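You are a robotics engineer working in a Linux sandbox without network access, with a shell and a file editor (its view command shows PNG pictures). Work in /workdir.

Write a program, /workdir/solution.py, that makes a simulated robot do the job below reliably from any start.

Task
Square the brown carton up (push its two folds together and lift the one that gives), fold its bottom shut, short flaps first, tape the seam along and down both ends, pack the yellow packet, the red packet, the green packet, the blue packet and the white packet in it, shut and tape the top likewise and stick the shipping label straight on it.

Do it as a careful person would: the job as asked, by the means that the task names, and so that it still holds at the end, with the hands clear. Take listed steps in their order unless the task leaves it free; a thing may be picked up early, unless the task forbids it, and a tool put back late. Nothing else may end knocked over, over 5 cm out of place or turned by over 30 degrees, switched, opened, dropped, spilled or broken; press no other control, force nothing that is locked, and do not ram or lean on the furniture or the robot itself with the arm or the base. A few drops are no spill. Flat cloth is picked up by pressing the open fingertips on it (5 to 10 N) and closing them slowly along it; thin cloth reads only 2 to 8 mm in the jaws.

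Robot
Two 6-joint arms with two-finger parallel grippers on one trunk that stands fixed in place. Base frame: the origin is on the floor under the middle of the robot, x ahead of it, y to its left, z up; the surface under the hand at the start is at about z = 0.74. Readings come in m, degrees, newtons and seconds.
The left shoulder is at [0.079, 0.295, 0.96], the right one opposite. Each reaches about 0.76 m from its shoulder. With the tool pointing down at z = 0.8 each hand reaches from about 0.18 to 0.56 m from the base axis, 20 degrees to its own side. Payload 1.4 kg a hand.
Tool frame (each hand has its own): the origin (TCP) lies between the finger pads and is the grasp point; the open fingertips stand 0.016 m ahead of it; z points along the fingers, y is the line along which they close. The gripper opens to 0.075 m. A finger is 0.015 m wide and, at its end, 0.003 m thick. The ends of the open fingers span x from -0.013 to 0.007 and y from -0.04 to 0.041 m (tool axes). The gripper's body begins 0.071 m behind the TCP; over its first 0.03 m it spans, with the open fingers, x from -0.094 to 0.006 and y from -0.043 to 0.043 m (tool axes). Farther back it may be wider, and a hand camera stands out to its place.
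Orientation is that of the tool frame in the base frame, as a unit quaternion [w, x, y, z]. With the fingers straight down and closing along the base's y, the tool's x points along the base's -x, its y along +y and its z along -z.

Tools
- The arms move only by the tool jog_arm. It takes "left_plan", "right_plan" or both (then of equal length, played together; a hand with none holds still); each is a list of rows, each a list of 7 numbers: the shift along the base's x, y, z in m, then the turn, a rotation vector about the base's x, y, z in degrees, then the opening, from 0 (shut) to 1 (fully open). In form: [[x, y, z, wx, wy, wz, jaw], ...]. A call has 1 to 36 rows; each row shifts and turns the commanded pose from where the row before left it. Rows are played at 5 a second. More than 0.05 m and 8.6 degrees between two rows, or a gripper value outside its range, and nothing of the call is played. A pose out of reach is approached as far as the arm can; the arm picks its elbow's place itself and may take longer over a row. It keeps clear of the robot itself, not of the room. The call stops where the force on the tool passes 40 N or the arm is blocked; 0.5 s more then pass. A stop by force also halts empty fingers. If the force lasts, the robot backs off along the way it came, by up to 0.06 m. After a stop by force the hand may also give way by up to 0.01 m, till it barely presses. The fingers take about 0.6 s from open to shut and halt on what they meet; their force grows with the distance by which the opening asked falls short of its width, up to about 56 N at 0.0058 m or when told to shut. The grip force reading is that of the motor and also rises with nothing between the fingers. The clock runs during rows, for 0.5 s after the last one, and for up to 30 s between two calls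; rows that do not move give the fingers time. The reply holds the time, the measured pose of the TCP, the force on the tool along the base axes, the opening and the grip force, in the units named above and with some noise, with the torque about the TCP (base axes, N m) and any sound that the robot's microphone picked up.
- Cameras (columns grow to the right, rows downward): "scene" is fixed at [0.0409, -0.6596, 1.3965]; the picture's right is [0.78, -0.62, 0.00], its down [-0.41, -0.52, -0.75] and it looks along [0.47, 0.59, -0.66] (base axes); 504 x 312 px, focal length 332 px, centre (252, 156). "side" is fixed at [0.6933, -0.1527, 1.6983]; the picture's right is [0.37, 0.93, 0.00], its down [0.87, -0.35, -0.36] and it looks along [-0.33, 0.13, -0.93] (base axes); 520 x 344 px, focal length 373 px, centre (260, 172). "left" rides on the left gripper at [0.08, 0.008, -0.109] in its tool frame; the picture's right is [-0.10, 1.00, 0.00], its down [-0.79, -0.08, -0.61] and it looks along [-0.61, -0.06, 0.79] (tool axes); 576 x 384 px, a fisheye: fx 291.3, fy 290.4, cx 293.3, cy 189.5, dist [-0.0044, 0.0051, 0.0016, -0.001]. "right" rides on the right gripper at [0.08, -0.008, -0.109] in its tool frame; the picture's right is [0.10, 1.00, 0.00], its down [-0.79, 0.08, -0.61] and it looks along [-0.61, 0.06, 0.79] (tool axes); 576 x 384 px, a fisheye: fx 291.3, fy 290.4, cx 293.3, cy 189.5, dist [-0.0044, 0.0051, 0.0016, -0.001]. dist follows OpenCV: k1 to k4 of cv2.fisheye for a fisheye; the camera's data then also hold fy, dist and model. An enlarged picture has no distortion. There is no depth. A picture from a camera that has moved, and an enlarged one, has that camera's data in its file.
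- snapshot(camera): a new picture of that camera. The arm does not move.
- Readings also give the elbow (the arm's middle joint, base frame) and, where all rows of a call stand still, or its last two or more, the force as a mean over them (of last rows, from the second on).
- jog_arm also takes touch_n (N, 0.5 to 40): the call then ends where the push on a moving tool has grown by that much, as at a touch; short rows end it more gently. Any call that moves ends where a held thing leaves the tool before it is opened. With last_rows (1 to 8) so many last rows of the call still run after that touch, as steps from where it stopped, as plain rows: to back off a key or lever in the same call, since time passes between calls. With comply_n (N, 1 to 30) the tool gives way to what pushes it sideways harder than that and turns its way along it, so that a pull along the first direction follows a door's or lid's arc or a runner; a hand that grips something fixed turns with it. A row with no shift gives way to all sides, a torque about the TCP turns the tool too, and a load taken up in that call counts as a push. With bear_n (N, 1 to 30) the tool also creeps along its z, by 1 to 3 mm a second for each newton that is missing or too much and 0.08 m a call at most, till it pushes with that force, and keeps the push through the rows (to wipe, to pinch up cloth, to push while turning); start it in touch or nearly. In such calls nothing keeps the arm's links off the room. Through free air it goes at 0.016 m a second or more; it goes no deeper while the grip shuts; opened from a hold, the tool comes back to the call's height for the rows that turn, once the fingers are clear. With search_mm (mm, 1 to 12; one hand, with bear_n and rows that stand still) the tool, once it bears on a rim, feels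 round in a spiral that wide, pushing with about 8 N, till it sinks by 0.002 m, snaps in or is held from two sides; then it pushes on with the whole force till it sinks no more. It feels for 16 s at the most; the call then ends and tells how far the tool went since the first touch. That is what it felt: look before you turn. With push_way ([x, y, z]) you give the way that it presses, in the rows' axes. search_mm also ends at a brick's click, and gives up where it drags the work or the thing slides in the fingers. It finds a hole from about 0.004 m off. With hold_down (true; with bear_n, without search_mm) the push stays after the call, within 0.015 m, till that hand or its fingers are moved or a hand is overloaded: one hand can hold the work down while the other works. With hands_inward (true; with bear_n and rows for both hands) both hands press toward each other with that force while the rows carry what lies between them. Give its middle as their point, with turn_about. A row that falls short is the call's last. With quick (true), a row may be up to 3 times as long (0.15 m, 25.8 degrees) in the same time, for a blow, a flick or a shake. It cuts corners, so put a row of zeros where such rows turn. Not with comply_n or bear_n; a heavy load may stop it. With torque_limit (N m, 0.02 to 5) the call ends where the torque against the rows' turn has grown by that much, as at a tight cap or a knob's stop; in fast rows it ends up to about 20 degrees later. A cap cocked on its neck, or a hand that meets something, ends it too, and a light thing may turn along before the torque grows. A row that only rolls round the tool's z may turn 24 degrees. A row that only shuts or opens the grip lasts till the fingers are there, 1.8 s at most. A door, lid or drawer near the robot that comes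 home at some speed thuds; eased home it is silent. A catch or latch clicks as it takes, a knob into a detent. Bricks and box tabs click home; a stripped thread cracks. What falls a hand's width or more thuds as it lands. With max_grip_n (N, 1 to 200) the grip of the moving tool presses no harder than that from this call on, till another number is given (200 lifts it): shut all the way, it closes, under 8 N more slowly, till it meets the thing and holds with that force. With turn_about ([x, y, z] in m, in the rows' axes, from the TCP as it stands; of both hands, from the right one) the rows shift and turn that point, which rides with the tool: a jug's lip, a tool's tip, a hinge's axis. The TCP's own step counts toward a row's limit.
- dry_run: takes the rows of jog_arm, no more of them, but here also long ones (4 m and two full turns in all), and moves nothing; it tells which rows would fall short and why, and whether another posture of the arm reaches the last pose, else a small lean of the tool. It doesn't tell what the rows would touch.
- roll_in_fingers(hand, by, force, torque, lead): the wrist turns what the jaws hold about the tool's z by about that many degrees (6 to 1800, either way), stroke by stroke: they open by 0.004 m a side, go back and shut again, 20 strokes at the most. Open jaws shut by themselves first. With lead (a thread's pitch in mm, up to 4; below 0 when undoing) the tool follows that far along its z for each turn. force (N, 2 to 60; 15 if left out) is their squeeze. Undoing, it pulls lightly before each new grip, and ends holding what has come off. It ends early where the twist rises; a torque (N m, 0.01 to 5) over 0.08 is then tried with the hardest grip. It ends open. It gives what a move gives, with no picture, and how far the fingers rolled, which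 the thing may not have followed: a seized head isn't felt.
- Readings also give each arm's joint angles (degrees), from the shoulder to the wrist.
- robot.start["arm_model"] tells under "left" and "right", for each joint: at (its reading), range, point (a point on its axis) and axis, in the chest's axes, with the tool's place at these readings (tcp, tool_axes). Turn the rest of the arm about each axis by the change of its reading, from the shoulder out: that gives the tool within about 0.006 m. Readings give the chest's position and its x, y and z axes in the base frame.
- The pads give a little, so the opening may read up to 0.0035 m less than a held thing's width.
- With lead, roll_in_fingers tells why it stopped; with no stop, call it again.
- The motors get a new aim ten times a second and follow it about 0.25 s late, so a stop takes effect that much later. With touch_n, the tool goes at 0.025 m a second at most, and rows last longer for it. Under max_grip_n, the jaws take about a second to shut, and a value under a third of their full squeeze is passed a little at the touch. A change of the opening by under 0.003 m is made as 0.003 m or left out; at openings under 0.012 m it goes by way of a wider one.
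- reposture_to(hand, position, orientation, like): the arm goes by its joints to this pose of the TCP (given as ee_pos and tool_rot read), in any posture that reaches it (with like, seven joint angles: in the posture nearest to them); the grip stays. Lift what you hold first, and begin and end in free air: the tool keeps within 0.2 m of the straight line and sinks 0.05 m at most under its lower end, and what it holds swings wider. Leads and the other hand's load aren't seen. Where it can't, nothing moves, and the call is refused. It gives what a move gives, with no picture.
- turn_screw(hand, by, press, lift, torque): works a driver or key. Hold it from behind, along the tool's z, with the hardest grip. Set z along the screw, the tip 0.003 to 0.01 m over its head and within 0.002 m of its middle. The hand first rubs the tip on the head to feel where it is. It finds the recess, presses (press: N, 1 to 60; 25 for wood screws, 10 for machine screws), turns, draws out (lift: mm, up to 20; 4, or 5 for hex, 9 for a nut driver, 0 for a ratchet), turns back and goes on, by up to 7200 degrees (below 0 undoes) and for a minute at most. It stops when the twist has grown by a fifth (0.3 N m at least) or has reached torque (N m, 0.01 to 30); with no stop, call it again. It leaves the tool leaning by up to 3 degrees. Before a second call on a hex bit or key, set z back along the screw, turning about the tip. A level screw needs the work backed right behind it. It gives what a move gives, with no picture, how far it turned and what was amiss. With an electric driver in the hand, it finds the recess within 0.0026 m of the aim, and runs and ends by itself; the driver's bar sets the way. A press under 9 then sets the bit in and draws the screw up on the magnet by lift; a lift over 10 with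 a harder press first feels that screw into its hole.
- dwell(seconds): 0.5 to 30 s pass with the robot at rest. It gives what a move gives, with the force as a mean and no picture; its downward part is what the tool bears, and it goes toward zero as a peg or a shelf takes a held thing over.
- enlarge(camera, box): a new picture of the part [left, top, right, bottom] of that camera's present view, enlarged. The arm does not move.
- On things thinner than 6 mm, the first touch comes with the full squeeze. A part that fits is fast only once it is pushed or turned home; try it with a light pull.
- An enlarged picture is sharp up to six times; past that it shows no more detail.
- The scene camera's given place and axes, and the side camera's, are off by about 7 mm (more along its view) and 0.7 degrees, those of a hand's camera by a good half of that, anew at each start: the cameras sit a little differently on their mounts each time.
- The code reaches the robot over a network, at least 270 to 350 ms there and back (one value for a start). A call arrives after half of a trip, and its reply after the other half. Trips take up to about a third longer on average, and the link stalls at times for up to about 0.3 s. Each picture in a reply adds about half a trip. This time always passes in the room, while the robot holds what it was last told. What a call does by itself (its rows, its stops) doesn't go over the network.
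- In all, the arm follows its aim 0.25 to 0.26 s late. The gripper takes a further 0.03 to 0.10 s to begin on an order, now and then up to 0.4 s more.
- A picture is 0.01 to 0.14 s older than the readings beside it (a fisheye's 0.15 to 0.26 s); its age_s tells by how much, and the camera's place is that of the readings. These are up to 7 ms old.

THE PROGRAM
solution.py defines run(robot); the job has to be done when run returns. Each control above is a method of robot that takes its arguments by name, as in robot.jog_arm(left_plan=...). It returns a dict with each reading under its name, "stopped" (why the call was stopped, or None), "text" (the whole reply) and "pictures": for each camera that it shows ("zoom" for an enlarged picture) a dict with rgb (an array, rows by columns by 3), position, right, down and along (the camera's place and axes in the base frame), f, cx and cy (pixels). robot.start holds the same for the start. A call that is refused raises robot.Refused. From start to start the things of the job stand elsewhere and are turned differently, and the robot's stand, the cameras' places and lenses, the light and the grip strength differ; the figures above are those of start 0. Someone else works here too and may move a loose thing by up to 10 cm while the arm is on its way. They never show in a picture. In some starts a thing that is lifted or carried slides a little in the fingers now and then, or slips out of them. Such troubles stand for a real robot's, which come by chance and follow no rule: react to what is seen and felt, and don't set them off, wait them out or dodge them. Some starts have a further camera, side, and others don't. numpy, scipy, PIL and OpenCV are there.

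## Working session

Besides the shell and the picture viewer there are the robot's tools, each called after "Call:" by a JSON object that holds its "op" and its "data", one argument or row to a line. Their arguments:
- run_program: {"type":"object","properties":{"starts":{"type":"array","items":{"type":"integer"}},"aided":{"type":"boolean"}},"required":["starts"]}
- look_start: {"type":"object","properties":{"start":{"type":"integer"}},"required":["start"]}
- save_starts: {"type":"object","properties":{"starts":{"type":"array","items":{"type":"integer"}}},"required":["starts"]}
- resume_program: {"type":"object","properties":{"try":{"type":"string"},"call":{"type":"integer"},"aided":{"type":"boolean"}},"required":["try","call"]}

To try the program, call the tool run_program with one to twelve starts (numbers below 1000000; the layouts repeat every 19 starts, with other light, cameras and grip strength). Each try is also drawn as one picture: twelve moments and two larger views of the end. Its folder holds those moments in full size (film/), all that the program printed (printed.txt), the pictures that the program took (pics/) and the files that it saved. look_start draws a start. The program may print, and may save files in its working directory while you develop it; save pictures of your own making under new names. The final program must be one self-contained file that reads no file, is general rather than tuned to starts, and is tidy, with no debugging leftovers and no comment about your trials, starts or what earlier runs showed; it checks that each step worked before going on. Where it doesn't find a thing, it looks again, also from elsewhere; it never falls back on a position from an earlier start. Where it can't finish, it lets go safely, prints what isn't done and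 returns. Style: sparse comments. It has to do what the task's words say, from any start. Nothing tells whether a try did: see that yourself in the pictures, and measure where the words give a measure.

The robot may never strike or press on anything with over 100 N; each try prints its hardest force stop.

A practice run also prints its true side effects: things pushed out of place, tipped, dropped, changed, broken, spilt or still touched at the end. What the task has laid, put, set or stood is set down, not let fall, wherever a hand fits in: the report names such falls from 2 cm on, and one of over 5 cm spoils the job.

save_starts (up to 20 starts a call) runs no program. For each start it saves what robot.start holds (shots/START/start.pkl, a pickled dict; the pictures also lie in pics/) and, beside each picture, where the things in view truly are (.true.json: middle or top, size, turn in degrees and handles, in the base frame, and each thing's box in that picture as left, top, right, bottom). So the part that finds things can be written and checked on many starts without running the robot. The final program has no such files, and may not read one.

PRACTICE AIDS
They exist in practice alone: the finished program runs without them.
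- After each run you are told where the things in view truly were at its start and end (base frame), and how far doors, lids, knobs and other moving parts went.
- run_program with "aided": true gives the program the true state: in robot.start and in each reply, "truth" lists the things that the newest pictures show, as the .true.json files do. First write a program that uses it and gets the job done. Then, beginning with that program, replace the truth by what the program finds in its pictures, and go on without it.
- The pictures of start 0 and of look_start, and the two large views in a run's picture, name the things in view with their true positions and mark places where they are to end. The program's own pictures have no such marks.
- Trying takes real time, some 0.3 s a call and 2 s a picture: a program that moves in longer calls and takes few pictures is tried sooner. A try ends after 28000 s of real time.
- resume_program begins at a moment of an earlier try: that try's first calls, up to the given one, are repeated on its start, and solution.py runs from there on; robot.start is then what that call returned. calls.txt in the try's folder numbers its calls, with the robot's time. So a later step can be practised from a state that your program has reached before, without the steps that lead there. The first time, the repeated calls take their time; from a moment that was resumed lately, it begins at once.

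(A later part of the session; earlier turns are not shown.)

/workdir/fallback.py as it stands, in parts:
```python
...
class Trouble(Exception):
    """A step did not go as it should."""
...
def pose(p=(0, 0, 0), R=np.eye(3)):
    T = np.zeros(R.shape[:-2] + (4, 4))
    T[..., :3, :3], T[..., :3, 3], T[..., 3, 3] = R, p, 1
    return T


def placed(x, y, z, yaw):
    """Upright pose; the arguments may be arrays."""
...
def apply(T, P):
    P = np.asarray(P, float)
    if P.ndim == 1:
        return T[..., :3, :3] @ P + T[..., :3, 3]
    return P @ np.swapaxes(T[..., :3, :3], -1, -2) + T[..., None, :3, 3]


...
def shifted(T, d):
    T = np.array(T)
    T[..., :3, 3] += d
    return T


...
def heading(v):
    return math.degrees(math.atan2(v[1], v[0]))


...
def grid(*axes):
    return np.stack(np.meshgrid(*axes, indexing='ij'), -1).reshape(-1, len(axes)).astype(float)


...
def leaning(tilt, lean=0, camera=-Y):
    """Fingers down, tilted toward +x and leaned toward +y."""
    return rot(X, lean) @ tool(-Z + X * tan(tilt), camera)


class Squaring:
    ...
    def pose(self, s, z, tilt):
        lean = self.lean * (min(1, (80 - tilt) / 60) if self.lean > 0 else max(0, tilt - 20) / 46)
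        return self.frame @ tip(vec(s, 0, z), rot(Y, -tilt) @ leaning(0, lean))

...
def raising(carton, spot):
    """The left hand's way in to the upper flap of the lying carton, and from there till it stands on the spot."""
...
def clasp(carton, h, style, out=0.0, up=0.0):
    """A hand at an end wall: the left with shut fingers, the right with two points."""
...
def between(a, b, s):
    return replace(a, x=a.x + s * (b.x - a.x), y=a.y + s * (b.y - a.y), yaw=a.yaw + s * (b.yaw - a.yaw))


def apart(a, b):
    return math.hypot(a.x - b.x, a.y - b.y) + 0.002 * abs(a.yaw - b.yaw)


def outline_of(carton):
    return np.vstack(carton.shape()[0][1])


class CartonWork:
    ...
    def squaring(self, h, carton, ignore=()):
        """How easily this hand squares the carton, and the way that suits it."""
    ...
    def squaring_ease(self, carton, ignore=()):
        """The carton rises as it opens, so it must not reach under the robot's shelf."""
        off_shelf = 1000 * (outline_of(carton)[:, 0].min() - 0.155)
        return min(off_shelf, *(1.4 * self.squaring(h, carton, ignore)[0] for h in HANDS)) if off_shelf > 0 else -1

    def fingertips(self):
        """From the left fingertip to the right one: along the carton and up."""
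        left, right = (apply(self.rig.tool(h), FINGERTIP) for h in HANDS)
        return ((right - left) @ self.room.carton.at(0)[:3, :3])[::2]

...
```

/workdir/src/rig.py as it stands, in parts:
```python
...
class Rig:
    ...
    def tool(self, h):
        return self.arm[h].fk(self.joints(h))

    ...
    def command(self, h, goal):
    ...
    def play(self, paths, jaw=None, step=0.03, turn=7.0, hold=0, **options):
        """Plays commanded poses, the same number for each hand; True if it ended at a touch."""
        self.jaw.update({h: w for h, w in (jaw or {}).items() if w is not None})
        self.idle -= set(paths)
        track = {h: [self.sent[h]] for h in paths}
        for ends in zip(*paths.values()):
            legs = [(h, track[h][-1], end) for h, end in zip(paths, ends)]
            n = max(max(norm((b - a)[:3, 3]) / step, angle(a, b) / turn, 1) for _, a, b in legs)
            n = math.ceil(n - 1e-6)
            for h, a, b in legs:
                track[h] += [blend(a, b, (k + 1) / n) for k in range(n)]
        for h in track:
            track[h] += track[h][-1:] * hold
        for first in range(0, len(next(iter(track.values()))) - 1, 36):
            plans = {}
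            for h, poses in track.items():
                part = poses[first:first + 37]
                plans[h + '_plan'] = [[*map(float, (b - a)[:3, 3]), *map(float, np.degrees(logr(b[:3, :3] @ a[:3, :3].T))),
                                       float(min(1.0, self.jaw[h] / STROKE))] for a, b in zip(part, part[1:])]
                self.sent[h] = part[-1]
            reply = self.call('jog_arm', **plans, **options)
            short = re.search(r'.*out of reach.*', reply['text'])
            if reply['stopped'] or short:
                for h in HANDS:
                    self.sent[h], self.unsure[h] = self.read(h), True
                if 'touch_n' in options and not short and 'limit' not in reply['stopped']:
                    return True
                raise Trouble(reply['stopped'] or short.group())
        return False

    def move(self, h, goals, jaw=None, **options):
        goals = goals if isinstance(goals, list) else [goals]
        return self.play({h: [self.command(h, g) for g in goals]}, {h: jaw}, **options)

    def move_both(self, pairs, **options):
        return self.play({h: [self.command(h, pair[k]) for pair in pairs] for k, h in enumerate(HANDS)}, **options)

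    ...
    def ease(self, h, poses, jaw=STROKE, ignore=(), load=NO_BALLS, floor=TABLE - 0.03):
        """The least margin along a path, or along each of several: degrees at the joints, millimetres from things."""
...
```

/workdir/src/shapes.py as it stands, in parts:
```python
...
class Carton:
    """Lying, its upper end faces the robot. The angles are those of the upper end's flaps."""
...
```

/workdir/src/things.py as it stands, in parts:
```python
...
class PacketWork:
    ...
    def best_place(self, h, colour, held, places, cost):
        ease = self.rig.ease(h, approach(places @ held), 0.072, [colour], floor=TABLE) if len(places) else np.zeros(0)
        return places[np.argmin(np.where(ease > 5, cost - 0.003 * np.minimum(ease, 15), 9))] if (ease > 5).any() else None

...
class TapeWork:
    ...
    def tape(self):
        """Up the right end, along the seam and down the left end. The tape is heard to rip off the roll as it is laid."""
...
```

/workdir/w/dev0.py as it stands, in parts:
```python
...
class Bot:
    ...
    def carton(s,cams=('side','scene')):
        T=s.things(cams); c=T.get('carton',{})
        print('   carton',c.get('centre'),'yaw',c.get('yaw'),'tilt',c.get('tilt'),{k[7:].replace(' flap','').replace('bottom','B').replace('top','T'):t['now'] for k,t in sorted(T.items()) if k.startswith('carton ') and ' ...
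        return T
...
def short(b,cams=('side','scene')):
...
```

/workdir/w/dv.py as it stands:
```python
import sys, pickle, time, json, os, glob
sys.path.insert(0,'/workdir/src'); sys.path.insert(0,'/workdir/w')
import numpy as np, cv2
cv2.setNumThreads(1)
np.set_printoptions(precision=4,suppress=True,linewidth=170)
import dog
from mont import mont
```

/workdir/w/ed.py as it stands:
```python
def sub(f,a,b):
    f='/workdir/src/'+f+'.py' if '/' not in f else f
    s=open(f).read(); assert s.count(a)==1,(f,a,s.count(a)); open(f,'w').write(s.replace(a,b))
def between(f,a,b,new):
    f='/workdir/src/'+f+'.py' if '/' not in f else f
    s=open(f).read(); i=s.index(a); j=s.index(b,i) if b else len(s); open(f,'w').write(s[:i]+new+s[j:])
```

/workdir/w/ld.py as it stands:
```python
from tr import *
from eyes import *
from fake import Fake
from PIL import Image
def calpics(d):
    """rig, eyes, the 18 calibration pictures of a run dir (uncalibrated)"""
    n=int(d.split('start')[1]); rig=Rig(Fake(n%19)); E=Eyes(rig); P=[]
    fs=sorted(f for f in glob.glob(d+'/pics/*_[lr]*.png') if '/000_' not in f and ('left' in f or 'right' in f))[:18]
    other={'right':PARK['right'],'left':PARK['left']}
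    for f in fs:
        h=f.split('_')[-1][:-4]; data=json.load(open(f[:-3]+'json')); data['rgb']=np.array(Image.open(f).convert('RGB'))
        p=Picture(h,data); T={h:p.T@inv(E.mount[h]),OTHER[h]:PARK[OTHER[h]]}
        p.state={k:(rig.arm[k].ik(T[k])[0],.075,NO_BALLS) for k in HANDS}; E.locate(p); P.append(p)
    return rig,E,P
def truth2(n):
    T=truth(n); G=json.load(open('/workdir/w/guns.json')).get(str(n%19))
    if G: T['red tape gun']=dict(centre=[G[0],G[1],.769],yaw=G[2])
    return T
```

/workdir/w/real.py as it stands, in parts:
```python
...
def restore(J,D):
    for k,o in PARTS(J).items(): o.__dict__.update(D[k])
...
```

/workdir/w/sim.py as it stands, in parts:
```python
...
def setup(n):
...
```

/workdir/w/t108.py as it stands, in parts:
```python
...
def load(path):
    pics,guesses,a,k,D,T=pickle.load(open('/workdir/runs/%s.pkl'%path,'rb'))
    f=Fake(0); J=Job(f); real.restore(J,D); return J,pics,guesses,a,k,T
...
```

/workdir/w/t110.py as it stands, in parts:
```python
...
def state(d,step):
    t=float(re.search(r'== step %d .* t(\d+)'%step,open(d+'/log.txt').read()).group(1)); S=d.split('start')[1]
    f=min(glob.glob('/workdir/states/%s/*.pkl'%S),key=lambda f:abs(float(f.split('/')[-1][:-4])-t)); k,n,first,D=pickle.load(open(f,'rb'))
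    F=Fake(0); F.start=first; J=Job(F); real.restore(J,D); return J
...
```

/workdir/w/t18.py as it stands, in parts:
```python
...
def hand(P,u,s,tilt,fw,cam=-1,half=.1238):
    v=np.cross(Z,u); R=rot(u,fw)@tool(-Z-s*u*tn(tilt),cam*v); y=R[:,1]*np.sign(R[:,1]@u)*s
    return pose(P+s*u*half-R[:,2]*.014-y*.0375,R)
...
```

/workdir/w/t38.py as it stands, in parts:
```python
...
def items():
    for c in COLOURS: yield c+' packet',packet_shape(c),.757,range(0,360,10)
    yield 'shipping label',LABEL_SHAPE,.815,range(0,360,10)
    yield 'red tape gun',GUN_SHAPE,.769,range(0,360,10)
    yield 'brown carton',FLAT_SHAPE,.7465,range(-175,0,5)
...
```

```bash
cd /workdir/w; cat > t112.py <<'E'
from sim import *
import real
pics,name,a,k,D,tr=pickle.load(open('/workdir/runs/103_start26/see337.pkl','rb'))
from t110 import state
J=state('/workdir/runs/103_start26',6); real.restore(J,D)
gun=J.room.where['gun']; print(gun[:3,3],heading(gun[:,0]),'home',J.tape.home[:3,3],heading(J.tape.home[:,0]),'rest',J.tape.rest[:3,3],heading(J.tape.rest[:,0]),'edge',J.room.edge,J.room.right_edge)
def gg(tilt,along,side,cam): return pose((along,-.017,-.004),rot(X,side)@tool(vec(sin(tilt),0,-cos(tilt)),X*cam))
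ways=grid((0,15,-15,30,-30,45,-45,58,-58),(-.052,-.09,-.125),(0,12,-12,24,-24),(-1,1))
G=np.array([gg(*w) for w in ways])
def reach(T): return J.rig.ease('right',np.stack([shifted(T@G,Z*up) for up in (0,.06)],1),.055,['gun','carton'],floor=TABLE)
e=reach(gun); print(ways[e>3],e[e>3].round())
for x,y in((.5,-.7),(.55,-.62),(.6,-.55),(.45,-.7),(.62,-.45),(.25,-.65)):
    s=''
    for yaw in range(0,360,30):
        T=placed(x,y,gun[2,3],yaw); e=reach(T)>3
        old=max(J.tape.reach(T,g) for g in GUN_GRASPS)>3
        s+=' %s'%('o' if old else '-' if not e.any() else '%d'%np.abs(ways[e,2]).min()+('' if (ways[e,1]==-.052).any() else '*'))
    print(x,y,s)
E
timeout 300 python3 t112.py; grep -n "if .*\.move\|if .*\.play\|= .*\.move\|= .*\.play" ../src/*.py | cut -c1-150
```

```text
[ 0.5005 -0.6992  0.769 ] 57.24806677669552 home [ 0.3039 -0.5554  0.769 ] 9.258162976466513 rest [ 0.3055 -0.5871  0.769 ] 10.173326317124934 edge 0.16 -0.704
[] []
0.5 -0.7  o - - 12 0 0 0 12 12 o o o
0.55 -0.62  o 12 - 12 0 0 0 0 12 o o o
0.6 -0.55  o o - - - 12 - - - - - o
0.45 -0.7  o 12 12 0 0 0 0 0 o o o o
0.62 -0.45  0* 0* - - - - - - - - - 0*
0.25 -0.65  o o o o 0 o o o o o o o
../src/sight.py:125:        cells = SEARCH_CORNER[:2] + np.moveaxis(np.indices(SEARCH_SHAPE), 0, -1) * SEARCH_RES
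../src/things.py:132:                if self.move('left', colour, places, cost, False) or self.fetch(colour) or self.move('left', colour, places, cost
../src/things.py:159:            if not self.move('left', colour, places, 0.3 * norm(places[:, :2, 3] - room.where[colour][:2, 3]) - 0.005 * np.minimu
../src/things.py:186:            if self.move('left', other, places, norm(places[:, :2, 3] - room.where[other][:2, 3])):
```

```bash
cd /workdir; cat src/carton.py
```

```text
from room import *

# ---------------------------------------------------------------- working the carton
# In the carton's frame x runs along the seam to the right, y away from the robot.

def first_that_fits(options, ease, enough, what):
    """The first option with enough ease, else the easiest one."""
    tried = []
    for option in options:
        tried.append((ease(option), option))
        if tried[-1][0] >= enough:
            return option
    best, option = max(tried, key=lambda t: t[0], default=(-1, None))
    require(best > 1, f'there is no room to {what}')
    return option


def leaning(tilt, lean=0, camera=-Y):
    """Fingers down, tilted toward +x and leaned toward +y."""
    return rot(X, lean) @ tool(-Z + X * tan(tilt), camera)


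class Squaring:
    """One hand's poses at its fold of the lying carton; s runs from the left fold toward the right one."""

    def __init__(self, h, carton, across, lean):
        self.frame = carton.at(TABLE) @ pose((-0.1325 - 0.0855 * sin(carton.shear), across, 0))
        self.left, self.lean, self.opened = h == 'left', lean, 90 - carton.shear
        self.slide = 0.012 + 0.085 * sin(max(carton.shear, 0)) ** 2

    def pose(self, s, z, tilt):
        lean = self.lean * (min(1, (80 - tilt) / 60) if self.lean > 0 else max(0, tilt - 20) / 46)
        return self.frame @ tip(vec(s, 0, z), rot(Y, -tilt) @ leaning(0, lean))

    def beside(self, z):
        if self.left:
            return self.pose(0, z, 25)
        return self.pose(0.268 + 0.17 * cos(self.opened), z + max(0.17 * sin(self.opened) - 0.012, 0), 10 * (self.opened < 20))

    def pushing(self, up, force):
        """Both fingers lean left, to meet the lower wall at the left fold and the upper one at the right: else the carton locks."""
        if self.left:
            return Press(self.pose(0, 0, 25), self.frame[:3, 0] * 0.8 * force - Z * 4)
        return Press(self.pose(0.243 + 0.17 * cos(up), 0.001 + 0.168 * sin(up), np.interp(up, (20, 60), (10, 0))), -self.frame[:3, 0] * force)

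    def bending(self, up, force=0, out=0.0):
        s, inward = np.interp(up, (60, 85), (0.008, self.slide)), self.frame[:3, :3] @ vec(1, 0, 0.3)
        if self.left:
            return Press(self.pose(s, 0.025, np.interp(up, (60, 85, 130), (30, 50, 66))), inward * force)
        foot, length = s + 0.247 + (0.007 - 0.025 * cos(up)) / sin(up), np.interp(up, (60, 90), (0.165, 0.145))
        return Press(self.pose(foot + length * cos(up) + out, length * sin(up), 0), -inward * force)

    def leaving(self):
        if self.left:
            return [self.bending(125).T, self.bending(110).T, self.pose(self.slide - 0.045, 0.06, 50)]
        return [self.bending(100).T, self.bending(85, 0, 0.02).T, shifted(self.bending(85, 0, 0.09).T, Z * 0.03)]

    def path(self):
        work = [self.pushing(up, 0) for up in (0, 30, 60) if up > self.opened - 8] + [self.bending(up) for up in (60, 85, 100, 120, 135)]
        return [self.beside(0.07), self.beside(0), *(press.T for press in work), *self.leaving()]


def raising(carton, spot):
    """The left hand's way in to the upper flap of the lying carton, and from there till it stands on the spot."""
    start, end = apply(carton.at(TABLE), Y * carton.deep), apply(spot.at(TABLE), -Y * HALF_SHORT)
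    hinge = vec(0, -carton.deep - HALF_HIGH, 0.175)
    hold = hinge + (-0.045, -0.068, 0)
    pinch = pose(hold, tool(level(30), level(120)))

    def tipped(up):
        """An open tube that is drawn to the left by its far wall, while on one edge, loses its lean toward lying flat."""
        k, aside = min(up / 75, 1), 0 if carton.floored else np.interp(up, (30, 70, 75, 85), (0, 0.032, 0.032, 0))
        return placed(*(start + k * (end - start) + aside * level(spot.yaw)), carton.yaw + k * k * (spot.yaw - carton.yaw)) @ pose(R=rot(X, -up))

    entry = tipped(0) @ about(hold, X, -12) @ pinch
    lift = [tipped(up) @ about(hinge, X, up / 6 - 15) @ pinch for up in range(0, 91, 5)]
    return [backed(entry, 0.09), entry], lift


def clasp(carton, h, style, out=0.0, up=0.0):
    """A hand at an end wall: the left with shut fingers, the right with two points."""
    frame = carton.at(TABLE + up + (carton.deep + 0.004 if carton.standing else 0.08))
    if h == 'left':
        return frame @ tip(-X * (0.124 + out), leaning(35 - style[0], style[1], level(-90 - style[2])))
    R = leaning(style[0] - 8, style[1] / 2, -X)
    return frame @ pose(X * (0.121 + out) - R @ vec(0.006, 0, 0.016), R)


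def flipping(carton, h):
    """Presses of one pad on an end wall: the way in, and the lift and swing over the far flap."""
    s, frame = SIDE[h], carton.at(0)

    def pad(point, lean, out=0.0, force=0.0):
        R, spot = leaning(-30 * s, lean), point + s * X * (HALF_LONG + out)
        T = pose(spot - 0.014 * R[:, 2] - 0.0375 * s * np.sign(R[0, 1]) * R[:, 1], R)
        return Press(frame @ T, frame[:3, :3] @ vec(-s, 0, 0.1) * force, apply(frame, spot))

    y = -0.069 - 0.004 * s
    low, high = vec(0, y, TABLE + 0.144), vec(0, y, TABLE + 0.226)
    swing = [vec(0, y + 0.212 * sin(a), TABLE + 0.002 + 0.212 * cos(a)) for a in np.linspace(5, 43, 9)]
    return ([pad(low + (0, -0.02, 0.05), 45, 0.035), pad(low, 45, 0.02), pad(low, 45, 0.004)],
            [pad(low + k * (high - low), 45 - 20 * k, 0, 5.5) for k in np.linspace(0, 1, 11)] + [pad(p, 25, 0, 5.5) for p in swing])


def corner(carton, side, up, back=0.0):
    """The left hand at the left corner of the near (-1) or far (1) flap."""
    hinge = vec(0, side * 0.0865, -0.002)
    R = leaning(62 if side < 0 else 46, 0, -X)
    return backed(carton.rim() @ about(hinge, X, side * up) @ pose(hinge + (-0.097, 0, 0.062), R), back)


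def between(a, b, s):
    return replace(a, x=a.x + s * (b.x - a.x), y=a.y + s * (b.y - a.y), yaw=a.yaw + s * (b.yaw - a.yaw))


def apart(a, b):
    return math.hypot(a.x - b.x, a.y - b.y) + 0.002 * abs(a.yaw - b.yaw)


def outline_of(carton):
    return np.vstack(carton.shape()[0][1])


class CartonWork:
    def __init__(self, rig, room):
        self.rig, self.room = rig, room

    def squaring(self, h, carton, ignore=()):
        """How easily this hand squares the carton, and the way that suits it."""
        best = -1, None
        for lean, across in itertools.product((0, 8, -8, 15, -15, 22, 30), (0.03, 0.005, -0.02)):
            way = Squaring(h, carton, across, lean)
            best = max(best, (self.rig.ease(h, way.path(), 0, ('carton', *ignore)), way), key=lambda tried: tried[0])
            if best[0] >= 8:
                break
        return best

    def squaring_ease(self, carton, ignore=()):
        """The carton rises as it opens, so it must not reach under the robot's shelf."""
        off_shelf = 1000 * (outline_of(carton)[:, 0].min() - 0.155)
        return min(off_shelf, *(1.4 * self.squaring(h, carton, ignore)[0] for h in HANDS)) if off_shelf > 0 else -1

    def fingertips(self):
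        """From the left fingertip to the right one: along the carton and up."""
        left, right = (apply(self.rig.tool(h), FINGERTIP) for h in HANDS)
        return ((right - left) @ self.room.carton.at(0)[:3, :3])[::2]

    def push_open(self, ways):
        """Pushes the folds together and lifts the right one as it gives."""
        rig, opened = self.rig, ways[0].opened
        rig.move_both([[way.beside(-0.003) for way in ways]], step=0.004, hold=1)
        require(apply(rig.tool('left'), FINGERTIP)[2] < TABLE + 0.005, 'a fingertip came down on the carton')

        def push(*stages, **options):
            rig.move_both([[way.pushing(*stage) for way in ways] for stage in stages], **options)

        for force in (13, 17, 21) if opened < 8 else (8,):
            push((opened - 3, 0), (opened - 3, 5), (opened + 6, 6), (opened + 6, force), step=0.005, hold=2)
            push(*zip(np.linspace(opened + 9, 62, 9), np.linspace(force - 2, 4, 9)), step=0.008, hold=1)
            if norm(self.fingertips()) < 0.375:
                return
            push((30, 8), (10, 7), (1, 7), step=0.012)
        raise Trouble('the carton does not give')

    def bend_over(self, ways, start):
        """Card springs back, so the walls are pushed well past square."""
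        rig, ups = self.rig, [up for up in (60, 70, 85, 100, 110, 120, 135) if up > start - 10]
        rig.move_both([[way.bending(up, 3 + up / 60) for way in ways] for up in ups], step=0.01, hold=1)
        for force in (7, 9, 11):
            if self.fingertips().sum() > 0.257:
                rig.move_both([[way.bending(135, force) for way in ways]], step=0.006, hold=1)

    def square(self):
        rig, room = self.rig, self.room
        for turn in range(5):
            front = room.carton.at(0) @ pose(-X * 0.0855 * sin(room.carton.shear))
            room.guesses = [replace(room.carton, shear=shear, **dict(zip('xy', apply(front, X * 0.0855 * sin(shear)))))
                            for shear in (room.carton.shear, FLAT_SHEAR, 70, 45, 20, 0)]
            carton = room.see_carton(HANDS, ['shear'])
            if carton.shear < 5 + 2 * turn:
                return
            if carton.shear > 80:
                carton = self.place_for(self.squaring_ease, carton, (carton.yaw, -80, -90), 'square it')
            ways = [self.squaring(h, carton)[1] for h in HANDS]
            require(all(ways), 'there is no room to square the carton')
            rig.travel_both([way.beside(0.07) for way in ways], (0, 0))
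            rig.move_both([[way.beside(0.012) for way in ways]], step=0.015)
            if ways[0].opened < 55:
                self.push_open(ways)
            self.bend_over(ways, ways[0].opened)
            rig.move_both([[way.bending(up, 1) for way in ways] for up in (120, 100, 85)], step=0.014)
            self.bend_over(ways, 95)
            rig.move_both(list(zip(*(way.leaving() for way in ways))), step=0.012)
            x, y, _ = apply(ways[0].frame, X * (ways[0].slide + 0.14) - Y * 0.03)
            room.put_carton(replace(carton, x=x, y=y, shear=0))
        raise Trouble('the carton does not stay square')

    def room_round(self, carton, ignore=()):
        """Ease for the room that the carton has from things and from the table's edge."""
        points = outline_of(carton)
        return 500 * min(carton.x - self.room.edge - 0.06, *(box.distance(points).min() for box in self.rig.boxes(('carton', *ignore))))

    def clasping(self, h, course):
        styles = [(tilt, lean, twist) for twist in (0, 25, 50) for lean in (0, 12, 24) for tilt in (0, 8, 16, 24)]
        return first_that_fits(styles, lambda style: self.rig.ease(
            h, [clasp(course[0], h, style, 0.034, 0.05)] + [clasp(c, h, style) for c in course], STROKE * (h == 'right'), ['carton']),
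            6, 'slide the carton')

    def drag(self, course):
        """Two fingertips on the flat carton take it along."""
        rig = self.rig

        def both(carton, z=0.0, force=0):
            tips = {h: carton.at(TABLE + 0.008 + z) @ tip(vec(SIDE[h] * 0.11, 0.03, 0), leaning(-20 * SIDE[h])) for h in HANDS}
            return [Press(rig.arm[h].nearest(tips[h], keep=8), -Z * force) for h in HANDS]

        rig.travel_both([press.T for press in both(course[0], 0.05)], (0, 0))
        rig.move_both([both(course[0], 0.012), both(course[0], 0, 7)], step=0.008, hold=1)
        self.room.put_carton(course[-1])
        rig.move_both([both(carton, 0, 7) for carton in course], step=0.01, hold=1)
        rig.move_both([both(course[-1], 0.005), both(course[-1], 0.05)], step=0.015)

    def slide(self, course):
        rig, carton, target = self.rig, course[0], course[-1]
        style = {h: self.clasping(h, course) for h in HANDS}

        def both(c, *more):
            return [clasp(c, h, style[h], *more) for h in HANDS]

        rig.travel_both(both(carton, 0.034, 0.05), (0, STROKE))
        rig.move_both([both(carton, 0.029), both(carton, 0.014)])
        rig.move_both([both(carton)], step=0.008)
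        self.room.put_carton(target)
        rig.move_both([both(c) for c in course], step=0.015, hold=1)
        rig.move_both([both(target, 0.029), both(target, 0.034, 0.04)], step=0.02)

    def best_place(self, ease, wish, yaws, what, ignore=()):
        """A place with ample ease(carton), as near to the wish as can be, or the present one if none is much better."""
        carton = self.room.carton
        places = [replace(carton, x=x, y=y, yaw=yaw) for x, y, yaw in grid(np.arange(0.33, 0.5, 0.015), np.arange(-0.28, -0.09, 0.02), yaws)]
        places.sort(key=lambda c: apart(c, wish))

        def worth(place):
            if place is carton:
                return 2 * ease(carton) - 1
            room = self.room_round(place, ignore)
            return min(room, ease(place)) if room > 1 else -1

        return first_that_fits([carton] + places[:300], worth, 10, what)

    def place_for(self, ease, wish, yaws, what):
        """Slides the carton to the best place, if need be."""
        for turn in range(4):
            carton = self.room.carton
            target = carton if ease(carton) > max(5 - 2 * turn, 1) else self.best_place(ease, wish, yaws, what)
            if target is carton:
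                return carton
            (self.drag if carton.shear > 80 else self.slide)([between(carton, target, s) for s in np.linspace(0, 1, 12)])
            self.room.see_carton()
        raise Trouble(f'the carton is in no place to {what}')

    def stand_up(self, spot):
        rig, room = self.rig, self.room

        def ease(carton):
            if apart(carton, replace(spot, yaw=carton.yaw)) > 0.14:
                return -1
            entry, lift = raising(carton, spot)
            return rig.ease('left', entry + lift[::3], 0.04, ['carton'])

        for _ in range(4):
            if room.carton.standing:
                return
            carton = self.place_for(ease, room.carton, range(-100, -49, 10), 'stand it up')
            entry, lift = raising(carton, spot)
            rig.park('right')
            rig.travel('left', entry[0], 0.042)
            rig.move('left', entry[1], step=0.015)
            room.guesses = [replace(carton, x=spot.x, y=spot.y, yaw=spot.yaw, standing=True)]
            room.guesses += [between(carton, spot, s) for s in (0, 0.5, 1)]
            if rig.grip('left', 0, 25, hold=6) > 0.0012:
                rig.move('left', lift, step=0.015, hold=1)
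                room.put_carton(room.guesses[0])
            rig.grip('left', 0.034, hold=4)
            T = rig.tool('left')
            rig.move('left', rig.arm['left'].nearest(shifted(backed(T, 0.04), Z * 0.05 * room.carton.standing)), step=0.012)
            room.see_carton(HANDS, ['shear'] * (not carton.floored))
        raise Trouble('the carton does not stand')

    def squeeze(self, along):
        """How far the carton keeps the two hands from where they are sent."""
        return sum(SIDE[h] * (self.rig.read(h) - self.rig.sent[h])[:3, 3] @ along for h in HANDS)

    def swing_over(self, carton):
        """Lifts the carton by its near corners, so that it swings round, and lays it down; True if it stayed in the hands."""
        rig, along = self.rig, carton.at(0)[:3, 0]
        way_in, swing = (list(zip(*part)) for part in zip(*(flipping(carton, h) for h in HANDS)))
        rig.travel_both([press.T for press in way_in[0]], (STROKE, STROKE))
        rig.move_both(way_in[1:], step=0.012)
        for first, last in ((0, 1), (1, 7), (7, 11), (11, 15), (15, 20)):
            rig.move_both(swing[first:last], step=0.012 if first else 0.006, turn=4, hold=1)
            held = self.squeeze(along) > 0.016
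            if not held:
                break
        rig.move_both([[shifted(press.T, SIDE[h] * along * out + Z * up) for h, press in zip(HANDS, swing[last - 1])]
                       for out, up in ((0.004, 0), (0.025, 0.005), (0.035, 0.06 * (last > 15)))], step=0.012)
        return held

    def flip(self, wish):
        """Lays the carton over, away from the robot, so that its open end faces the robot."""
        rig, room = self.rig, self.room

        def laid(carton, beyond=0.08):
            x, y, _ = apply(carton.at(0), Y * beyond)
            return Carton(x, y, carton.yaw, floored=True)

        def ease(carton):
            if abs(carton.yaw + 78) > 16:
                return -1
            return min(self.room_round(laid(carton)) + 2, *(rig.ease(h, sum(flipping(carton, h), [])[::2], STROKE, ['carton']) for h in HANDS))

        for _ in range(4):
            if room.carton.floored:
                return
            carton = self.place_for(ease, wish, (-70, -75, -80), 'turn it over')
            room.guesses = [laid(carton, beyond) for beyond in (0, -0.09, -0.045, 0.04, 0.08)] + [carton]
            if self.swing_over(carton):
                room.guesses = [laid(carton)]
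            rig.things['carton'] = [box for guess in room.guesses for box in guess.boxes()]
            room.see_carton()
        raise Trouble('the carton does not turn over')

    def finger(self, h, a, w, z, tilt, lean, camera=-X):
        T = self.room.carton.rim() @ tip(vec(a, w, z - 0.002), leaning(tilt, lean, camera))
        return self.rig.arm[h].nearest(T, keep=7)

    def corner(self, *where):
        return corner(self.room.carton, *where)

    def ease(self, carton):
        return self.rig.ease('left', [corner(carton, *where) for where in ((-1, 0), (-1, 60, 0.055), (-1, 75), (1, 74))], 0.04, ['carton'])

    def fold_ends(self):
        """Both hands push the short flaps well past level. If one flap holds out, the carton slides."""
        rig, carton = self.rig, self.room.carton

        def at(h, a, z, tilt):
            return self.finger(h, SIDE[h] * a, -0.025, z, -SIDE[h] * tilt, 15 * (h == 'right'), -Y)

        def both(*where):
            return [at(h, *where) for h in HANDS]

        def bending(h, up):
            force = carton.rim()[:3, :3] @ vec(-SIDE[h] * cos(up), 0, -sin(up)) * up / 28
            return Press(at(h, 0.126 - 0.056 * sin(up), 0.056 * cos(up), 30 - up / 8), force)

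        rig.travel_both(both(0.165, 0.07, 25), (0, 0))
        rig.move_both([both(0.143, 0.063, 30), *([bending(h, up) for h in HANDS] for up in np.linspace(0, 118, 9))], step=0.01)
        rig.move_both([both(0.075, 0.03, 20), both(0.09, 0.11, 25)], step=0.02)
        self.room.put_carton(replace(carton, ends=60, shear=0))
        slid = apply(inv(carton.at(0)), self.room.see_carton().at(0)[:3, 3])[0]
        require(abs(slid) < 0.02, 'the carton slid away from the fingers')

    def pinch_corner(self, side, up):
        rig = self.rig
        rig.move('left', [self.corner(side, up, 0.02), self.corner(side, up)], step=0.015)
        require(rig.grip('left', 0, 15, hold=5) > 0.0012, 'the fingers missed the flap')

    def holder(self, a, w, z, tilt=35, lean=25):
        return self.finger('right', a, w, z, -tilt, lean)

    def folds_to(self, *ups):
        """Takes the near flap along; False if it jams."""
        self.rig.move('left', [self.corner(-1, up) for up in ups], turn=5, hold=1)
        return self.rig.tool('left')[2, 3] - self.corner(-1, ups[-1])[2, 3] < 0.011

    def fold_near(self):
        """The left hand folds the near flap; it jams on a short flap that the right hand isn't keeping down."""
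        rig, start, holder = self.rig, self.room.carton.near, self.holder
        rig.travel_both((self.corner(-1, start, 0.07), holder(0.03, 0, 0.12, 25, 30)), (0.042, 0))
        rig.move('right', [holder(-0.07, 0.03, 0.11, 30, 30), holder(-0.07, 0.04, 0.04), holder(-0.062, 0.04, 0.015),
                           holder(-0.06, 0.04, -0.012)], step=0.015)
        self.pinch_corner(-1, start)
        require(self.folds_to(*np.linspace(start, 43, 4)), 'the near flap jams')
        rig.move('right', holder(-0.04, 0.046, 0.014, 27, 14), step=0.015)
        for a, *slant in ((0.06, 2, 8), (-0.052, 25, 12)):
            rig.move('right', [holder(a, 0.04, z, *slant) for z in (0.03, -0.012)], step=0.02)
            jammed = not self.folds_to(60, 75)
            if jammed:
                rig.move('left', self.corner(-1, 60), turn=5)
            rig.move('right', holder(a, 0.04, 0.045, *slant))
            if not jammed:
                break
        else:
            raise Trouble('the near flap jams')
        rig.move('right', [holder(0.075, -0.035, 0.055, 15, 20), holder(0.075, -0.035, 0.024, 15, 20)], step=0.02)
        rig.move('left', self.corner(-1, 66), 0.036, hold=2)
        rig.move('left', self.corner(-1, 60, 0.055))

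    def press_near(self):
        rig, flat = self.rig, self.holder(0.075, -0.036, 0.004, 15, 20)
        rig.move('right', [flat, Press(flat, -Z * 8)], step=0.01, hold=1)
        self.room.put_carton(replace(self.room.carton, near=90, ends=90))
        require(self.height('right') < 0.012, 'the near flap does not go down')

    def fold_far(self):
        rig, start = self.rig, self.room.carton.far
        rig.travel('left', self.corner(1, start, 0.07), 0.042)
        self.pinch_corner(1, start)
        rig.move('left', [self.corner(1, up) for up in (*np.linspace(start, 74, 6), 58, 41)], turn=5)
        rig.grip('left', 0.042)
        rig.move('left', self.corner(1, 41, 0.06))
        self.room.put_carton(replace(self.room.carton, far=38))

    def height(self, h, point=FINGERTIP):
        return apply(inv(self.room.carton.rim()) @ self.rig.tool(h), point)[..., 2]

    def hold_flaps(self):
        """One open finger of the left hand takes the far flap down, the other takes over the near one."""
        rig, room, jaw = self.rig, self.room, 0.055
        arc = [self.finger('left', -0.085, 0.087 - jaw / 2 - 0.06 * sin(up), 0.005 + 0.06 * cos(up), 28, 0) for up in (20, 35, 50, 70, 90)]
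        rig.travel('left', shifted(arc[0], Z * 0.03), jaw)
        rig.move('left', arc + [Press(arc[-1], -Z * 16)], step=0.01, hold=1)
        room.put_carton(replace(room.carton, far=90))
        rig.move('right', [self.holder(0.085, -0.036, 0.03, 15, 20), self.holder(0.1, -0.03, 0.07, 15, 20)])
        require(self.height('left', FINGERTIP + np.outer((-1, 1), Y * jaw / 2)).max() < 0.011, 'the flaps are not flat under the fingers')

    def fold_flaps(self):
        """Ends with the left hand keeping the flaps shut."""
        rig, room = self.rig, self.room
        if room.carton.near < 20:
            self.fold_ends()
        if room.carton.far < 20 and room.carton.near < 46:
            self.fold_near()
        else:
            arc = [self.holder(0.075, 0.055 * sin(up) - 0.0865, 0.055 * cos(up), 15, 20) for up in (10, 30, 50, 70)]
            rig.travel('right', shifted(arc[0], Z * 0.04), 0)
            rig.move('right', arc, step=0.012)
        self.press_near()
        room.see_carton(['left'])
        if room.carton.far < 30:
            self.fold_far()
        self.hold_flaps()
        room.see_carton(['right', 'right'])
```

```bash
cd /workdir; ./lc 103_start37 '== step 1' 60 200
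```

```text
== step 1 laying the tape gun ready call 137 t198
 #140 see gun True [ 0.517 -0.618] err[-1 -1 0] dyaw0.5
== step 2 making room call 153 t220
 #157 see yellow True [ 0.41 -0.018] err[5 2 0] dyaw-0.3
 #167 see green True [ 0.552 -0.05 ] err[-3 1 0] dyaw-1.2
 #178 see white True [ 0.688 -0.151] err[-2 -6 0] dyaw-0.4
 #195 see white True [ 0.437 -0.165] err[5 1 1] dyaw-1.2 tilt2
== step 3 squaring the carton call 205 t326
 #217 fit True q0.92 (0.509 -0.316 -90 sh87 L e0 n0 f0) err[ 4 -1 1] dyaw0.2 tilt0 bW=178
 #239 fit True q0.83 (0.511 -0.356 -91 sh4 L e0 n0 f0) err[ 5 -3 0] dyaw-0.4 tilt0 bW=96 lW=84 rW=84
 #251 fit True q0.83 (0.512 -0.355 -91 sh5 L e0 n0 f0) err[ 6 -2 0] dyaw-0.1 tilt0 bW=96 lW=84 rW=84
 now (0.512 -0.355 -91 sh5 L e0 n0 f0) err[ 6 -2 0] dyaw-0.1 tilt0 bW=96 lW=84 rW=84
== step 4 standing it up call 254 t416
!! TROUBLE standing it up : there is no room to slide the carton ['stand_up:56', 'stand_up:274', 'place_for:258', 'slide:225', 'clasping:205', 'first_that_fits:14', 'require:26'] call 254
 t416 l p[ 0.37 -0.191 1.033] e[-2. 1. 1.] er0.9 F[-1.9 0.7 2. ] o0.0750 g0 q[45 32 84 4 58 89]
 t416 r p[ 0.386 -0.417 0.987] e[ 0. 3. -1.] er0.7 F[-5.6 2.5 -2. ] o0.0750 g0 q[-27 25 74 81 73 -5]
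 #270 fit True q0.85 (0.511 -0.354 -91 sh5 L e0 n0 f0) err[ 5 -1 0] dyaw-0.0 tilt0 bW=96 lW=84 rW=84
!! TROUBLE standing it up : there is no room to slide the carton ['stand_up:56', 'stand_up:274', 'place_for:258', 'slide:225', 'clasping:205', 'first_that_fits:14', 'require:26'] call 270
 t438 l p[ 0.345 -0.171 1.034] e[1. 2. 0.] er0.7 F[-4.8 3.4 -1.2] o0.0750 g0 q[47 33 69 38 64 83]
 t438 r p[ 0.384 -0.364 1.012] e[-0. 1. -2.] er0.7 F[-7. 1.2 -5. ] o0.0750 g0 q[ -9 16 79 81 85 -39]
 #286 fit True q0.88 (0.512 -0.354 -91 sh5 L e0 n0 f0) err[ 5 -1 0] dyaw-0.2 tilt0 bW=96 lW=84 rW=84
!! TROUBLE standing it up : there is no room to slide the carton ['stand_up:56', 'stand_up:274', 'place_for:258', 'slide:225', 'clasping:205', 'first_that_fits:14', 'require:26'] call 286
 t461 l p[ 0.349 -0.174 1.012] e[1. 3. 1.] er0.5 F[-1.7 2.1 1.4] o0.0750 g0 q[47 27 89 14 67 95]
 t461 r p[ 0.317 -0.389 1.018] e[-3. 1. -2.] er1.0 F[ 3.5 -2.4 3. ] o0.0750 g0 q[-21 -7 102 74 74 -68]
 #302 fit True q0.91 (0.513 -0.353 -91 sh7 L e0 n0 f0) err[ 7 0 -1] dyaw0.1 tilt0 bW=96 lW=84 rW=84
!! TROUBLE standing it up : there is no room to slide the carton ['stand_up:56', 'stand_up:274', 'place_for:258', 'slide:225', 'clasping:205', 'first_that_fits:14', 'require:26'] call 302
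 t485 l p[ 0.385 -0.172 1.051] e[-1. 3. -1.] er0.9 F[-3.3 6.9 -2.8] o0.0750 g0 q[ 64 43 44 52 109 -64]
 t485 r p[ 0.311 -0.438 1.01 ] e[-3. -0. -3.] er1.2 F[ 0.1 0.4 -1.8] o0.0750 g0 q[-40 5 94 75 66 -20]
 now (0.513 -0.353 -91 sh7 L e0 n0 f0) err[ 7 0 -1] dyaw0.1 tilt0 bW=96 lW=84 rW=84
STOPPED at step 4
```

```bash
cd /workdir/w; cat > t113.py <<'E'
from sim import *
from t110 import state
J=state('/workdir/runs/103_start37',4); c=J.room.carton; W=J.carton; rig=J.rig; print(c,J.spot)
def ease(carton):
    if apart(carton, replace(J.spot, yaw=carton.yaw)) > 0.14: return -1
    entry, lift = raising(carton, J.spot); return rig.ease('left', entry + lift[::3], 0.04, ['carton'])
t=W.best_place(ease,c,range(-100,-49,10),'x'); print(t)
course=[between(c,t,s) for s in np.linspace(0,1,12)]
for h in HANDS:
  for twist in (0,25,50):
   for lean in (-12,0,12,24):
    print(h,twist,lean,[int(rig.ease(h,[clasp(course[0],h,(tilt,lean,twist),.034,.05)]+[clasp(k,h,(tilt,lean,twist)) for k in course],STROKE*(h=='right'),['carton'])) for tilt in (-24,-16,-8,0,8,16,24,32)])
E
timeout 300 python3 t113.py
```

```text
Carton(x=0.5120002975298675, y=-0.3551186776728445, yaw=-91.10627723361615, shear=5.167183844926656, standing=False, floored=False, near=0, far=0, ends=0) Carton(x=np.float64(0.42), y=np.float64(-0.175), yaw=-41, shear=0, standing=True, floored=False, near=0, far=0, ends=0)
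Carton(x=np.float64(0.49500000000000016), y=np.float64(-0.28), yaw=np.float64(-90.0), shear=5.167183844926656, standing=False, floored=False, near=0, far=0, ends=0)
left 0 -12 [-85, -115, -147, -182, -219, -257, -296, -337]
left 0 0 [-58, -80, -106, -134, -166, -201, -238, -278]
left 0 12 [-31, -46, -65, -89, -116, -147, -182, -220]
left 0 24 [-5, -14, -28, -46, -69, -97, -129, -166]
left 25 -12 [-89, -121, -156, -193, -232, -271, -312, -353]
left 25 0 [-61, -85, -112, -143, -178, -214, -253, -294]
left 25 12 [-32, -49, -70, -96, -126, -160, -197, -237]
left 25 24 [-5, -15, -31, -52, -78, -109, -144, -183]
left 50 -12 [-91, -123, -159, -196, -235, -276, -317, -358]
left 50 0 [-60, -85, -113, -145, -180, -218, -258, -299]
left 50 12 [-30, -47, -70, -97, -128, -163, -202, -243]
left 50 24 [-1, -12, -30, -52, -80, -113, -150, -190]
right 0 -12 [-104, -88, -72, -56, -39, -24, -8, 6]
right 0 0 [-85, -66, -48, -30, -13, 3, 16, 22]
right 0 12 [-65, -45, -24, -5, 12, 22, 28, 34]
right 0 24 [-47, -23, -1, 17, 26, 33, 39, 41]
right 25 -12 [-104, -88, -72, -56, -39, -24, -8, 6]
right 25 0 [-85, -66, -48, -30, -13, 3, 16, 22]
right 25 12 [-65, -45, -24, -5, 12, 22, 28, 34]
right 25 24 [-47, -23, -1, 17, 26, 33, 39, 41]
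right 50 -12 [-104, -88, -72, -56, -39, -24, -8, 6]
right 50 0 [-85, -66, -48, -30, -13, 3, 16, 22]
right 50 12 [-65, -45, -24, -5, 12, 22, 28, 34]
right 50 24 [-47, -23, -1, 17, 26, 33, 39, 41]
```

```bash
cd /workdir/w; cat sim.py; cat fake.py | head -80; ls ../states/*.pkl
```

```text
"""kinematic rehearsal of the whole job: beliefs are truth"""
from ld import *
import job, room, carton, things, geo, rig as rigm
from job import *
def gunof(n):
    T=truth2(n)
    if 'red tape gun' in T: t=T['red tape gun']; return placed(*t['centre'],t['yaw'])
    c=T['brown carton']; p=apply(placed(*c['centre'],c['yaw']),vec(.29,0,0)); return placed(p[0]-.02,p[1]-.085,.769,4)
EDGE={4:.312,18:.316,3:.264,5:.264,10:.264,2:.216,6:.216}
def setup(n):
    f=Fake(n); J=Job(f); R=J.room; T=truth2(n); r=J.rig
    R.edge=EDGE.get(n,.16); R.put('gun',gunof(n)); R.wood={0:.3,1:.352,2:.304,3:.2,4:.296,6:.196,7:.196,8:.344,9:.3,10:.352}.get(n,round((T['shipping label']['centre'][1]+.145)/.05)*.05); R.wood=max(R.wood,.2); R.right_edge=R.wood-.9
    for c in COLOURS: t=T[c+' packet']; R.put(c,placed(*t['centre'],t['yaw']))
    t=T['shipping label']; R.put('label',placed(*t['centre'],t['yaw']))
    t=T['brown carton']; p=apply(placed(*t['centre'],t['yaw']),X*.0855); R.put_carton(Carton(p[0],p[1],t['yaw'],shear=87))
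    r.things['leaflet']=[Box(placed(max(T['white packet']['centre'][0]+.06,R.edge+.43),R.wood-.49,TABLE,0)@LEAFLET_SLOPE@pose((0.15,0,-0.045)),(0.32,0.44,0.1))]; del r.things['unexplored']
    R.again=R.pick_out=lambda *a:True; R.fit_carton=lambda p,g,*a:R.put_carton(g[0]) or True; J.tape.sight=lambda *a:None; r.weigh=lambda *a:None; things.fit=lambda p,f,v,s:(vec(*v),1); R.on_top=lambda k,*a:1; R.tell_way_up=lambda:None; sk=J.tape.stroke; J.tape.stroke=lambda *a,**k:sk(*a,**k)+'rip rip snap'; J.carton.squeeze=lambda a:.03; R.eyes.take=lambda h:type('P',(),dict(T=r.tool(h)@R.eyes.mount[h]))
    r.grip0=r.grip
    def grip(h,jaw,force=None,hold=3):
        if jaw==0 and force: jaw={13:.05,200:.022}.get(force,.003)
        r.grip0(h,jaw,force,hold); return jaw
    r.grip=grip
    return f,J
def wrapfits():
    f0=carton.first_that_fits
    def f1(options,ease,enough,what):
        o=f0(options,ease,enough,what); e=ease(o)
        if e<enough: LOG.append('%s %.0f'%(what[:12],e))
        return o
    carton.first_that_fits=things.first_that_fits=f1
LOG=[]
_req=carton.require
def _r(ok,msg):
    if not any(w in msg for w in ('not flat under','does not go down')): _req(ok,msg)
carton.require=things.require=_r
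if __name__=='__main__':
  import traceback; wrapfits()
  for n in map(int,sys.argv[1:]):
    f,J=setup(n); LOG.clear(); t0=time.process_time(); ts=[]
    for o,name in((J.packets,'pick'),(J.carton,'slide'),(J.carton,'drag')):
        def w(*a,g=getattr(o,name),name=name): LOG.append(a[0][0]+a[1][0].upper() if name=='pick' else name+'(%.2f %.2f %.0f)'%(a[0][-1].x,a[0][-1].y,a[0][-1].yaw)); return g(*a)
        setattr(o,name,w)
    for k,(what,step,*a) in enumerate(J.steps()[1:]):
        try: step(*a); ts.append(round(f.t)); LOG.append('|')
        except Trouble as e: print(n,'FAIL',what,':',e,[l.name+':%d'%l.lineno for l in traceback.extract_tb(e.__traceback__)[1:]]); break
    print(n,' '.join(LOG),'t',ts[-1:], 'cpu %.0f'%(time.process_time()-t0),flush=True)
from dv import *
from eyes import *
class Refused(Exception): pass
class Fake:
    Refused=Refused
    def __init__(s,n=0):
        s.start=pickle.load(open(f'/workdir/shots/{n}/start.pkl','rb')); s.n=n; r=Rig(s); s.arm=r.arm; s.c=dict(r.sent); s.t=0; s.j={h:1 for h in HANDS}; s.calls=0
        s.mount={h:inv(s.c[h])@Picture(h,s.start['pictures'][h]).T for h in HANDS}
    def rep(s,txt=''):
        r=dict(stopped=None,text=txt,time_s=s.t,pictures={}); s.calls+=1; s.t+=.4
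        for h in HANDS:
            T=s.c[h]; x,y,z,w=Rotation.from_matrix(T[:3,:3]).as_quat()
            r[h+'_ee_pos']=list(T[:3,3]); r[h+'_tool_rot']=[w,x,y,z]; r[h+'_ft_force']=[0,0,0]; r[h+'_opening']=s.j[h]*.075; r[h+'_finger_force']=0; r[h+'_mean force']=[0,0,0]; r[h+'_wrist_torque']=[0,0,0]
            r[h+'_joint angles']=list(np.insert(s.arm[h].ik(T)[0],2,0))
        return r
    def jog_arm(s,left_plan=None,right_plan=None,**kw):
        P={h:p for h,p in(('left',left_plan),('right',right_plan)) if p}
        for i in range(len(list(P.values())[0])):
            s.t+=.2; N=dict(s.c)
            for h,p in P.items():
                assert len(p)<=36
                r=np.array(p[i]); assert norm(r[:3])<=.05 and norm(r[3:6])<=8.6 and 0<=r[6]<=1,r
                N[h]=pose(s.c[h][:3,3]+r[:3],rotv(np.radians(r[3:6]))@s.c[h][:3,:3]); s.j[h]=r[6]
            Q={h:s.arm[h].ik(N[h]) for h in HANDS}
            for h in P:
                q,m=Q[h]
                if m<-1: return s.rep(f'{h} hand out of reach: row {i+1} q {q.round()}')
                if trunk_gap(s.arm[h].balls(q,hand_balls(s.j[h]*.075))[4:])<-.003: return s.rep(f'{h} hand out of reach: body, row {i+1} q {q.round()}')
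            if gap(*[s.arm[h].balls(Q[h][0]) for h in HANDS])<.015: return s.rep(f'hand out of reach: other arm, row {i+1}')
            s.c=N
        s.t+=.5
        return s.rep()
    def dwell(s,seconds): s.t+=seconds; return s.rep()
    def pic(s,camera):
        p=dict(s.start['pictures'][camera])
        if camera in HANDS: T=s.c[camera]@s.mount[camera]; p.update(position=T[:3,3],right=T[:3,0],down=T[:3,1],along=T[:3,2])
        return p
    def snapshot(s,camera): return dict(s.rep(),pictures={camera:s.pic(camera)})
    def enlarge(s,camera,box): return dict(s.rep(),pictures={'zoom':s.pic(camera)})
    def reposture_to(s,hand,position,orientation,like=None):
        w,x,y,z=orientation; s.c[hand]=pose(position,Rotation.from_quat([x,y,z,w]).as_matrix()); return s.rep()
../states/survey0.pkl
../states/survey1.pkl
../states/survey10.pkl
../states/survey11.pkl
../states/survey12.pkl
../states/survey13.pkl
../states/survey14.pkl
../states/survey15.pkl
../states/survey16.pkl
../states/survey17.pkl
../states/survey18.pkl
../states/survey2.pkl
../states/survey3.pkl
../states/survey4.pkl
../states/survey5.pkl
../states/survey6.pkl
../states/survey7.pkl
../states/survey8.pkl
../states/survey9.pkl
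```

```bash
cd /workdir/w; cat > /tmp/e.py <<'E'
from ed import *
sub('rig','''                if 'touch_n' in options and not short and 'limit' not in reply['stopped']:
                    return True
                raise Trouble(reply['stopped'] or short.group())
        return False
''','''                raise Trouble(reply['stopped'] or short.group())
''')
sub('rig','''"""Plays commanded poses, the same number for each hand; True if it ended at a touch."""''','''"""Plays commanded poses, the same number for each hand."""''')
sub('rig','''        return self.play({h: [self.command(h, g) for g in goals]}''','''        self.play({h: [self.command(h, g) for g in goals]}''')
sub('rig','''        return self.play({h: [self.command(h, pair[k])''','''        self.play({h: [self.command(h, pair[k])''')
between('carton','''    def squaring_ease(''','''    def fingertips(''','''    def squaring_ease(self, carton, ignore=()):
        """The carton rises as it opens, so it must not reach under the robot's shelf; once open it must be in the left hand's reach."""
        off_shelf = 1000 * (outline_of(carton)[:, 0].min() - 0.155)
        opened = Carton(*apply(carton.at(0), X * 0.045)[:2], carton.yaw)
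        reach = self.rig.arm['left'].ik(np.array([clasp(opened, 'left', (0, lean, 25)) for lean in (0, 12, 24)]))[1].max()
        ease = min(off_shelf, reach)
        return min(ease, *(1.4 * self.squaring(h, carton, ignore)[0] for h in HANDS)) if ease > 0 else -1

''')
sub('carton','''tip(vec(SIDE[h] * 0.11, 0.03, 0), leaning(-20 * SIDE[h])) for h in HANDS}''','''tip(vec(SIDE[h] * 0.135 - 0.025, 0.01, 0), leaning(-20 * SIDE[h])) for h in HANDS}''')
E
PYTHONPATH=. python3 /tmp/e.py; cat > t114.py <<'E'
from sim import *
for n in range(19):
    f,J=setup(n); c=J.room.carton; o=Carton(*apply(c.at(0),X*.045)[:2],c.yaw)
    print(n,'%.3f %.3f %.0f'%(c.x,c.y,c.yaw),J.rig.arm['left'].ik(np.array([clasp(o,'left',(0,l,25)) for l in (0,12,24)]))[1].round(), 'sq',round(J.carton.squaring_ease(c,('gun',*COLOURS))))
for n in (18,37,113): print(n,[(k,np.round(t['centre'],3),t['yaw']) for k,t in truth2(n).items() if k in('brown carton','white packet')])
E
timeout 300 python3 t114.py
```

```text
0 0.378 -0.184 -89 [60. 72. 72.] sq 19
1 0.355 -0.116 -90 [60. 64. 54.] sq 19
2 0.405 -0.166 -90 [55. 69. 74.] sq 16
3 0.455 -0.266 -90 [-36.   4.  40.] sq 18
4 0.493 -0.139 -57 [66. 69. 73.] sq 23
5 0.411 -0.278 -93 [-17.  21.  56.] sq 12
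6 0.465 -0.281 -81 [-24.   6.  35.] sq 16
7 0.275 -0.251 -94 [65. 76. 72.] sq -1
8 0.353 -0.148 -88 [63. 68. 58.] sq 24
9 0.364 -0.192 -79 [69. 74. 67.] sq 14
10 0.418 -0.147 -72 [69. 72. 65.] sq 20
11 0.439 -0.166 -52 [55. 58. 61.] sq 21
12 0.362 -0.193 -69 [66. 69. 66.] sq 9
13 0.347 -0.221 -99 [50. 67. 76.] sq 18
14 0.353 -0.207 -99 [50. 67. 75.] sq 27
15 0.329 -0.318 -90 [23. 49. 67.] sq 17
16 0.337 -0.193 -65 [59. 62. 63.] sq -1
17 0.353 -0.136 -87 [63. 65. 56.] sq 24
18 0.505 -0.316 -90 [-126.  -82.  -40.] sq -1
18 [('brown carton', array([ 0.505, -0.23 ,  0.742]), -90.0), ('white packet', array([ 0.69 , -0.145,  0.757]), -88.0)]
37 [('brown carton', array([ 0.505, -0.23 ,  0.742]), -90.0), ('white packet', array([ 0.69 , -0.145,  0.757]), -88.0)]
113 [('brown carton', array([ 0.505, -0.23 ,  0.742]), -90.0), ('white packet', array([ 0.69 , -0.145,  0.757]), -88.0)]
```

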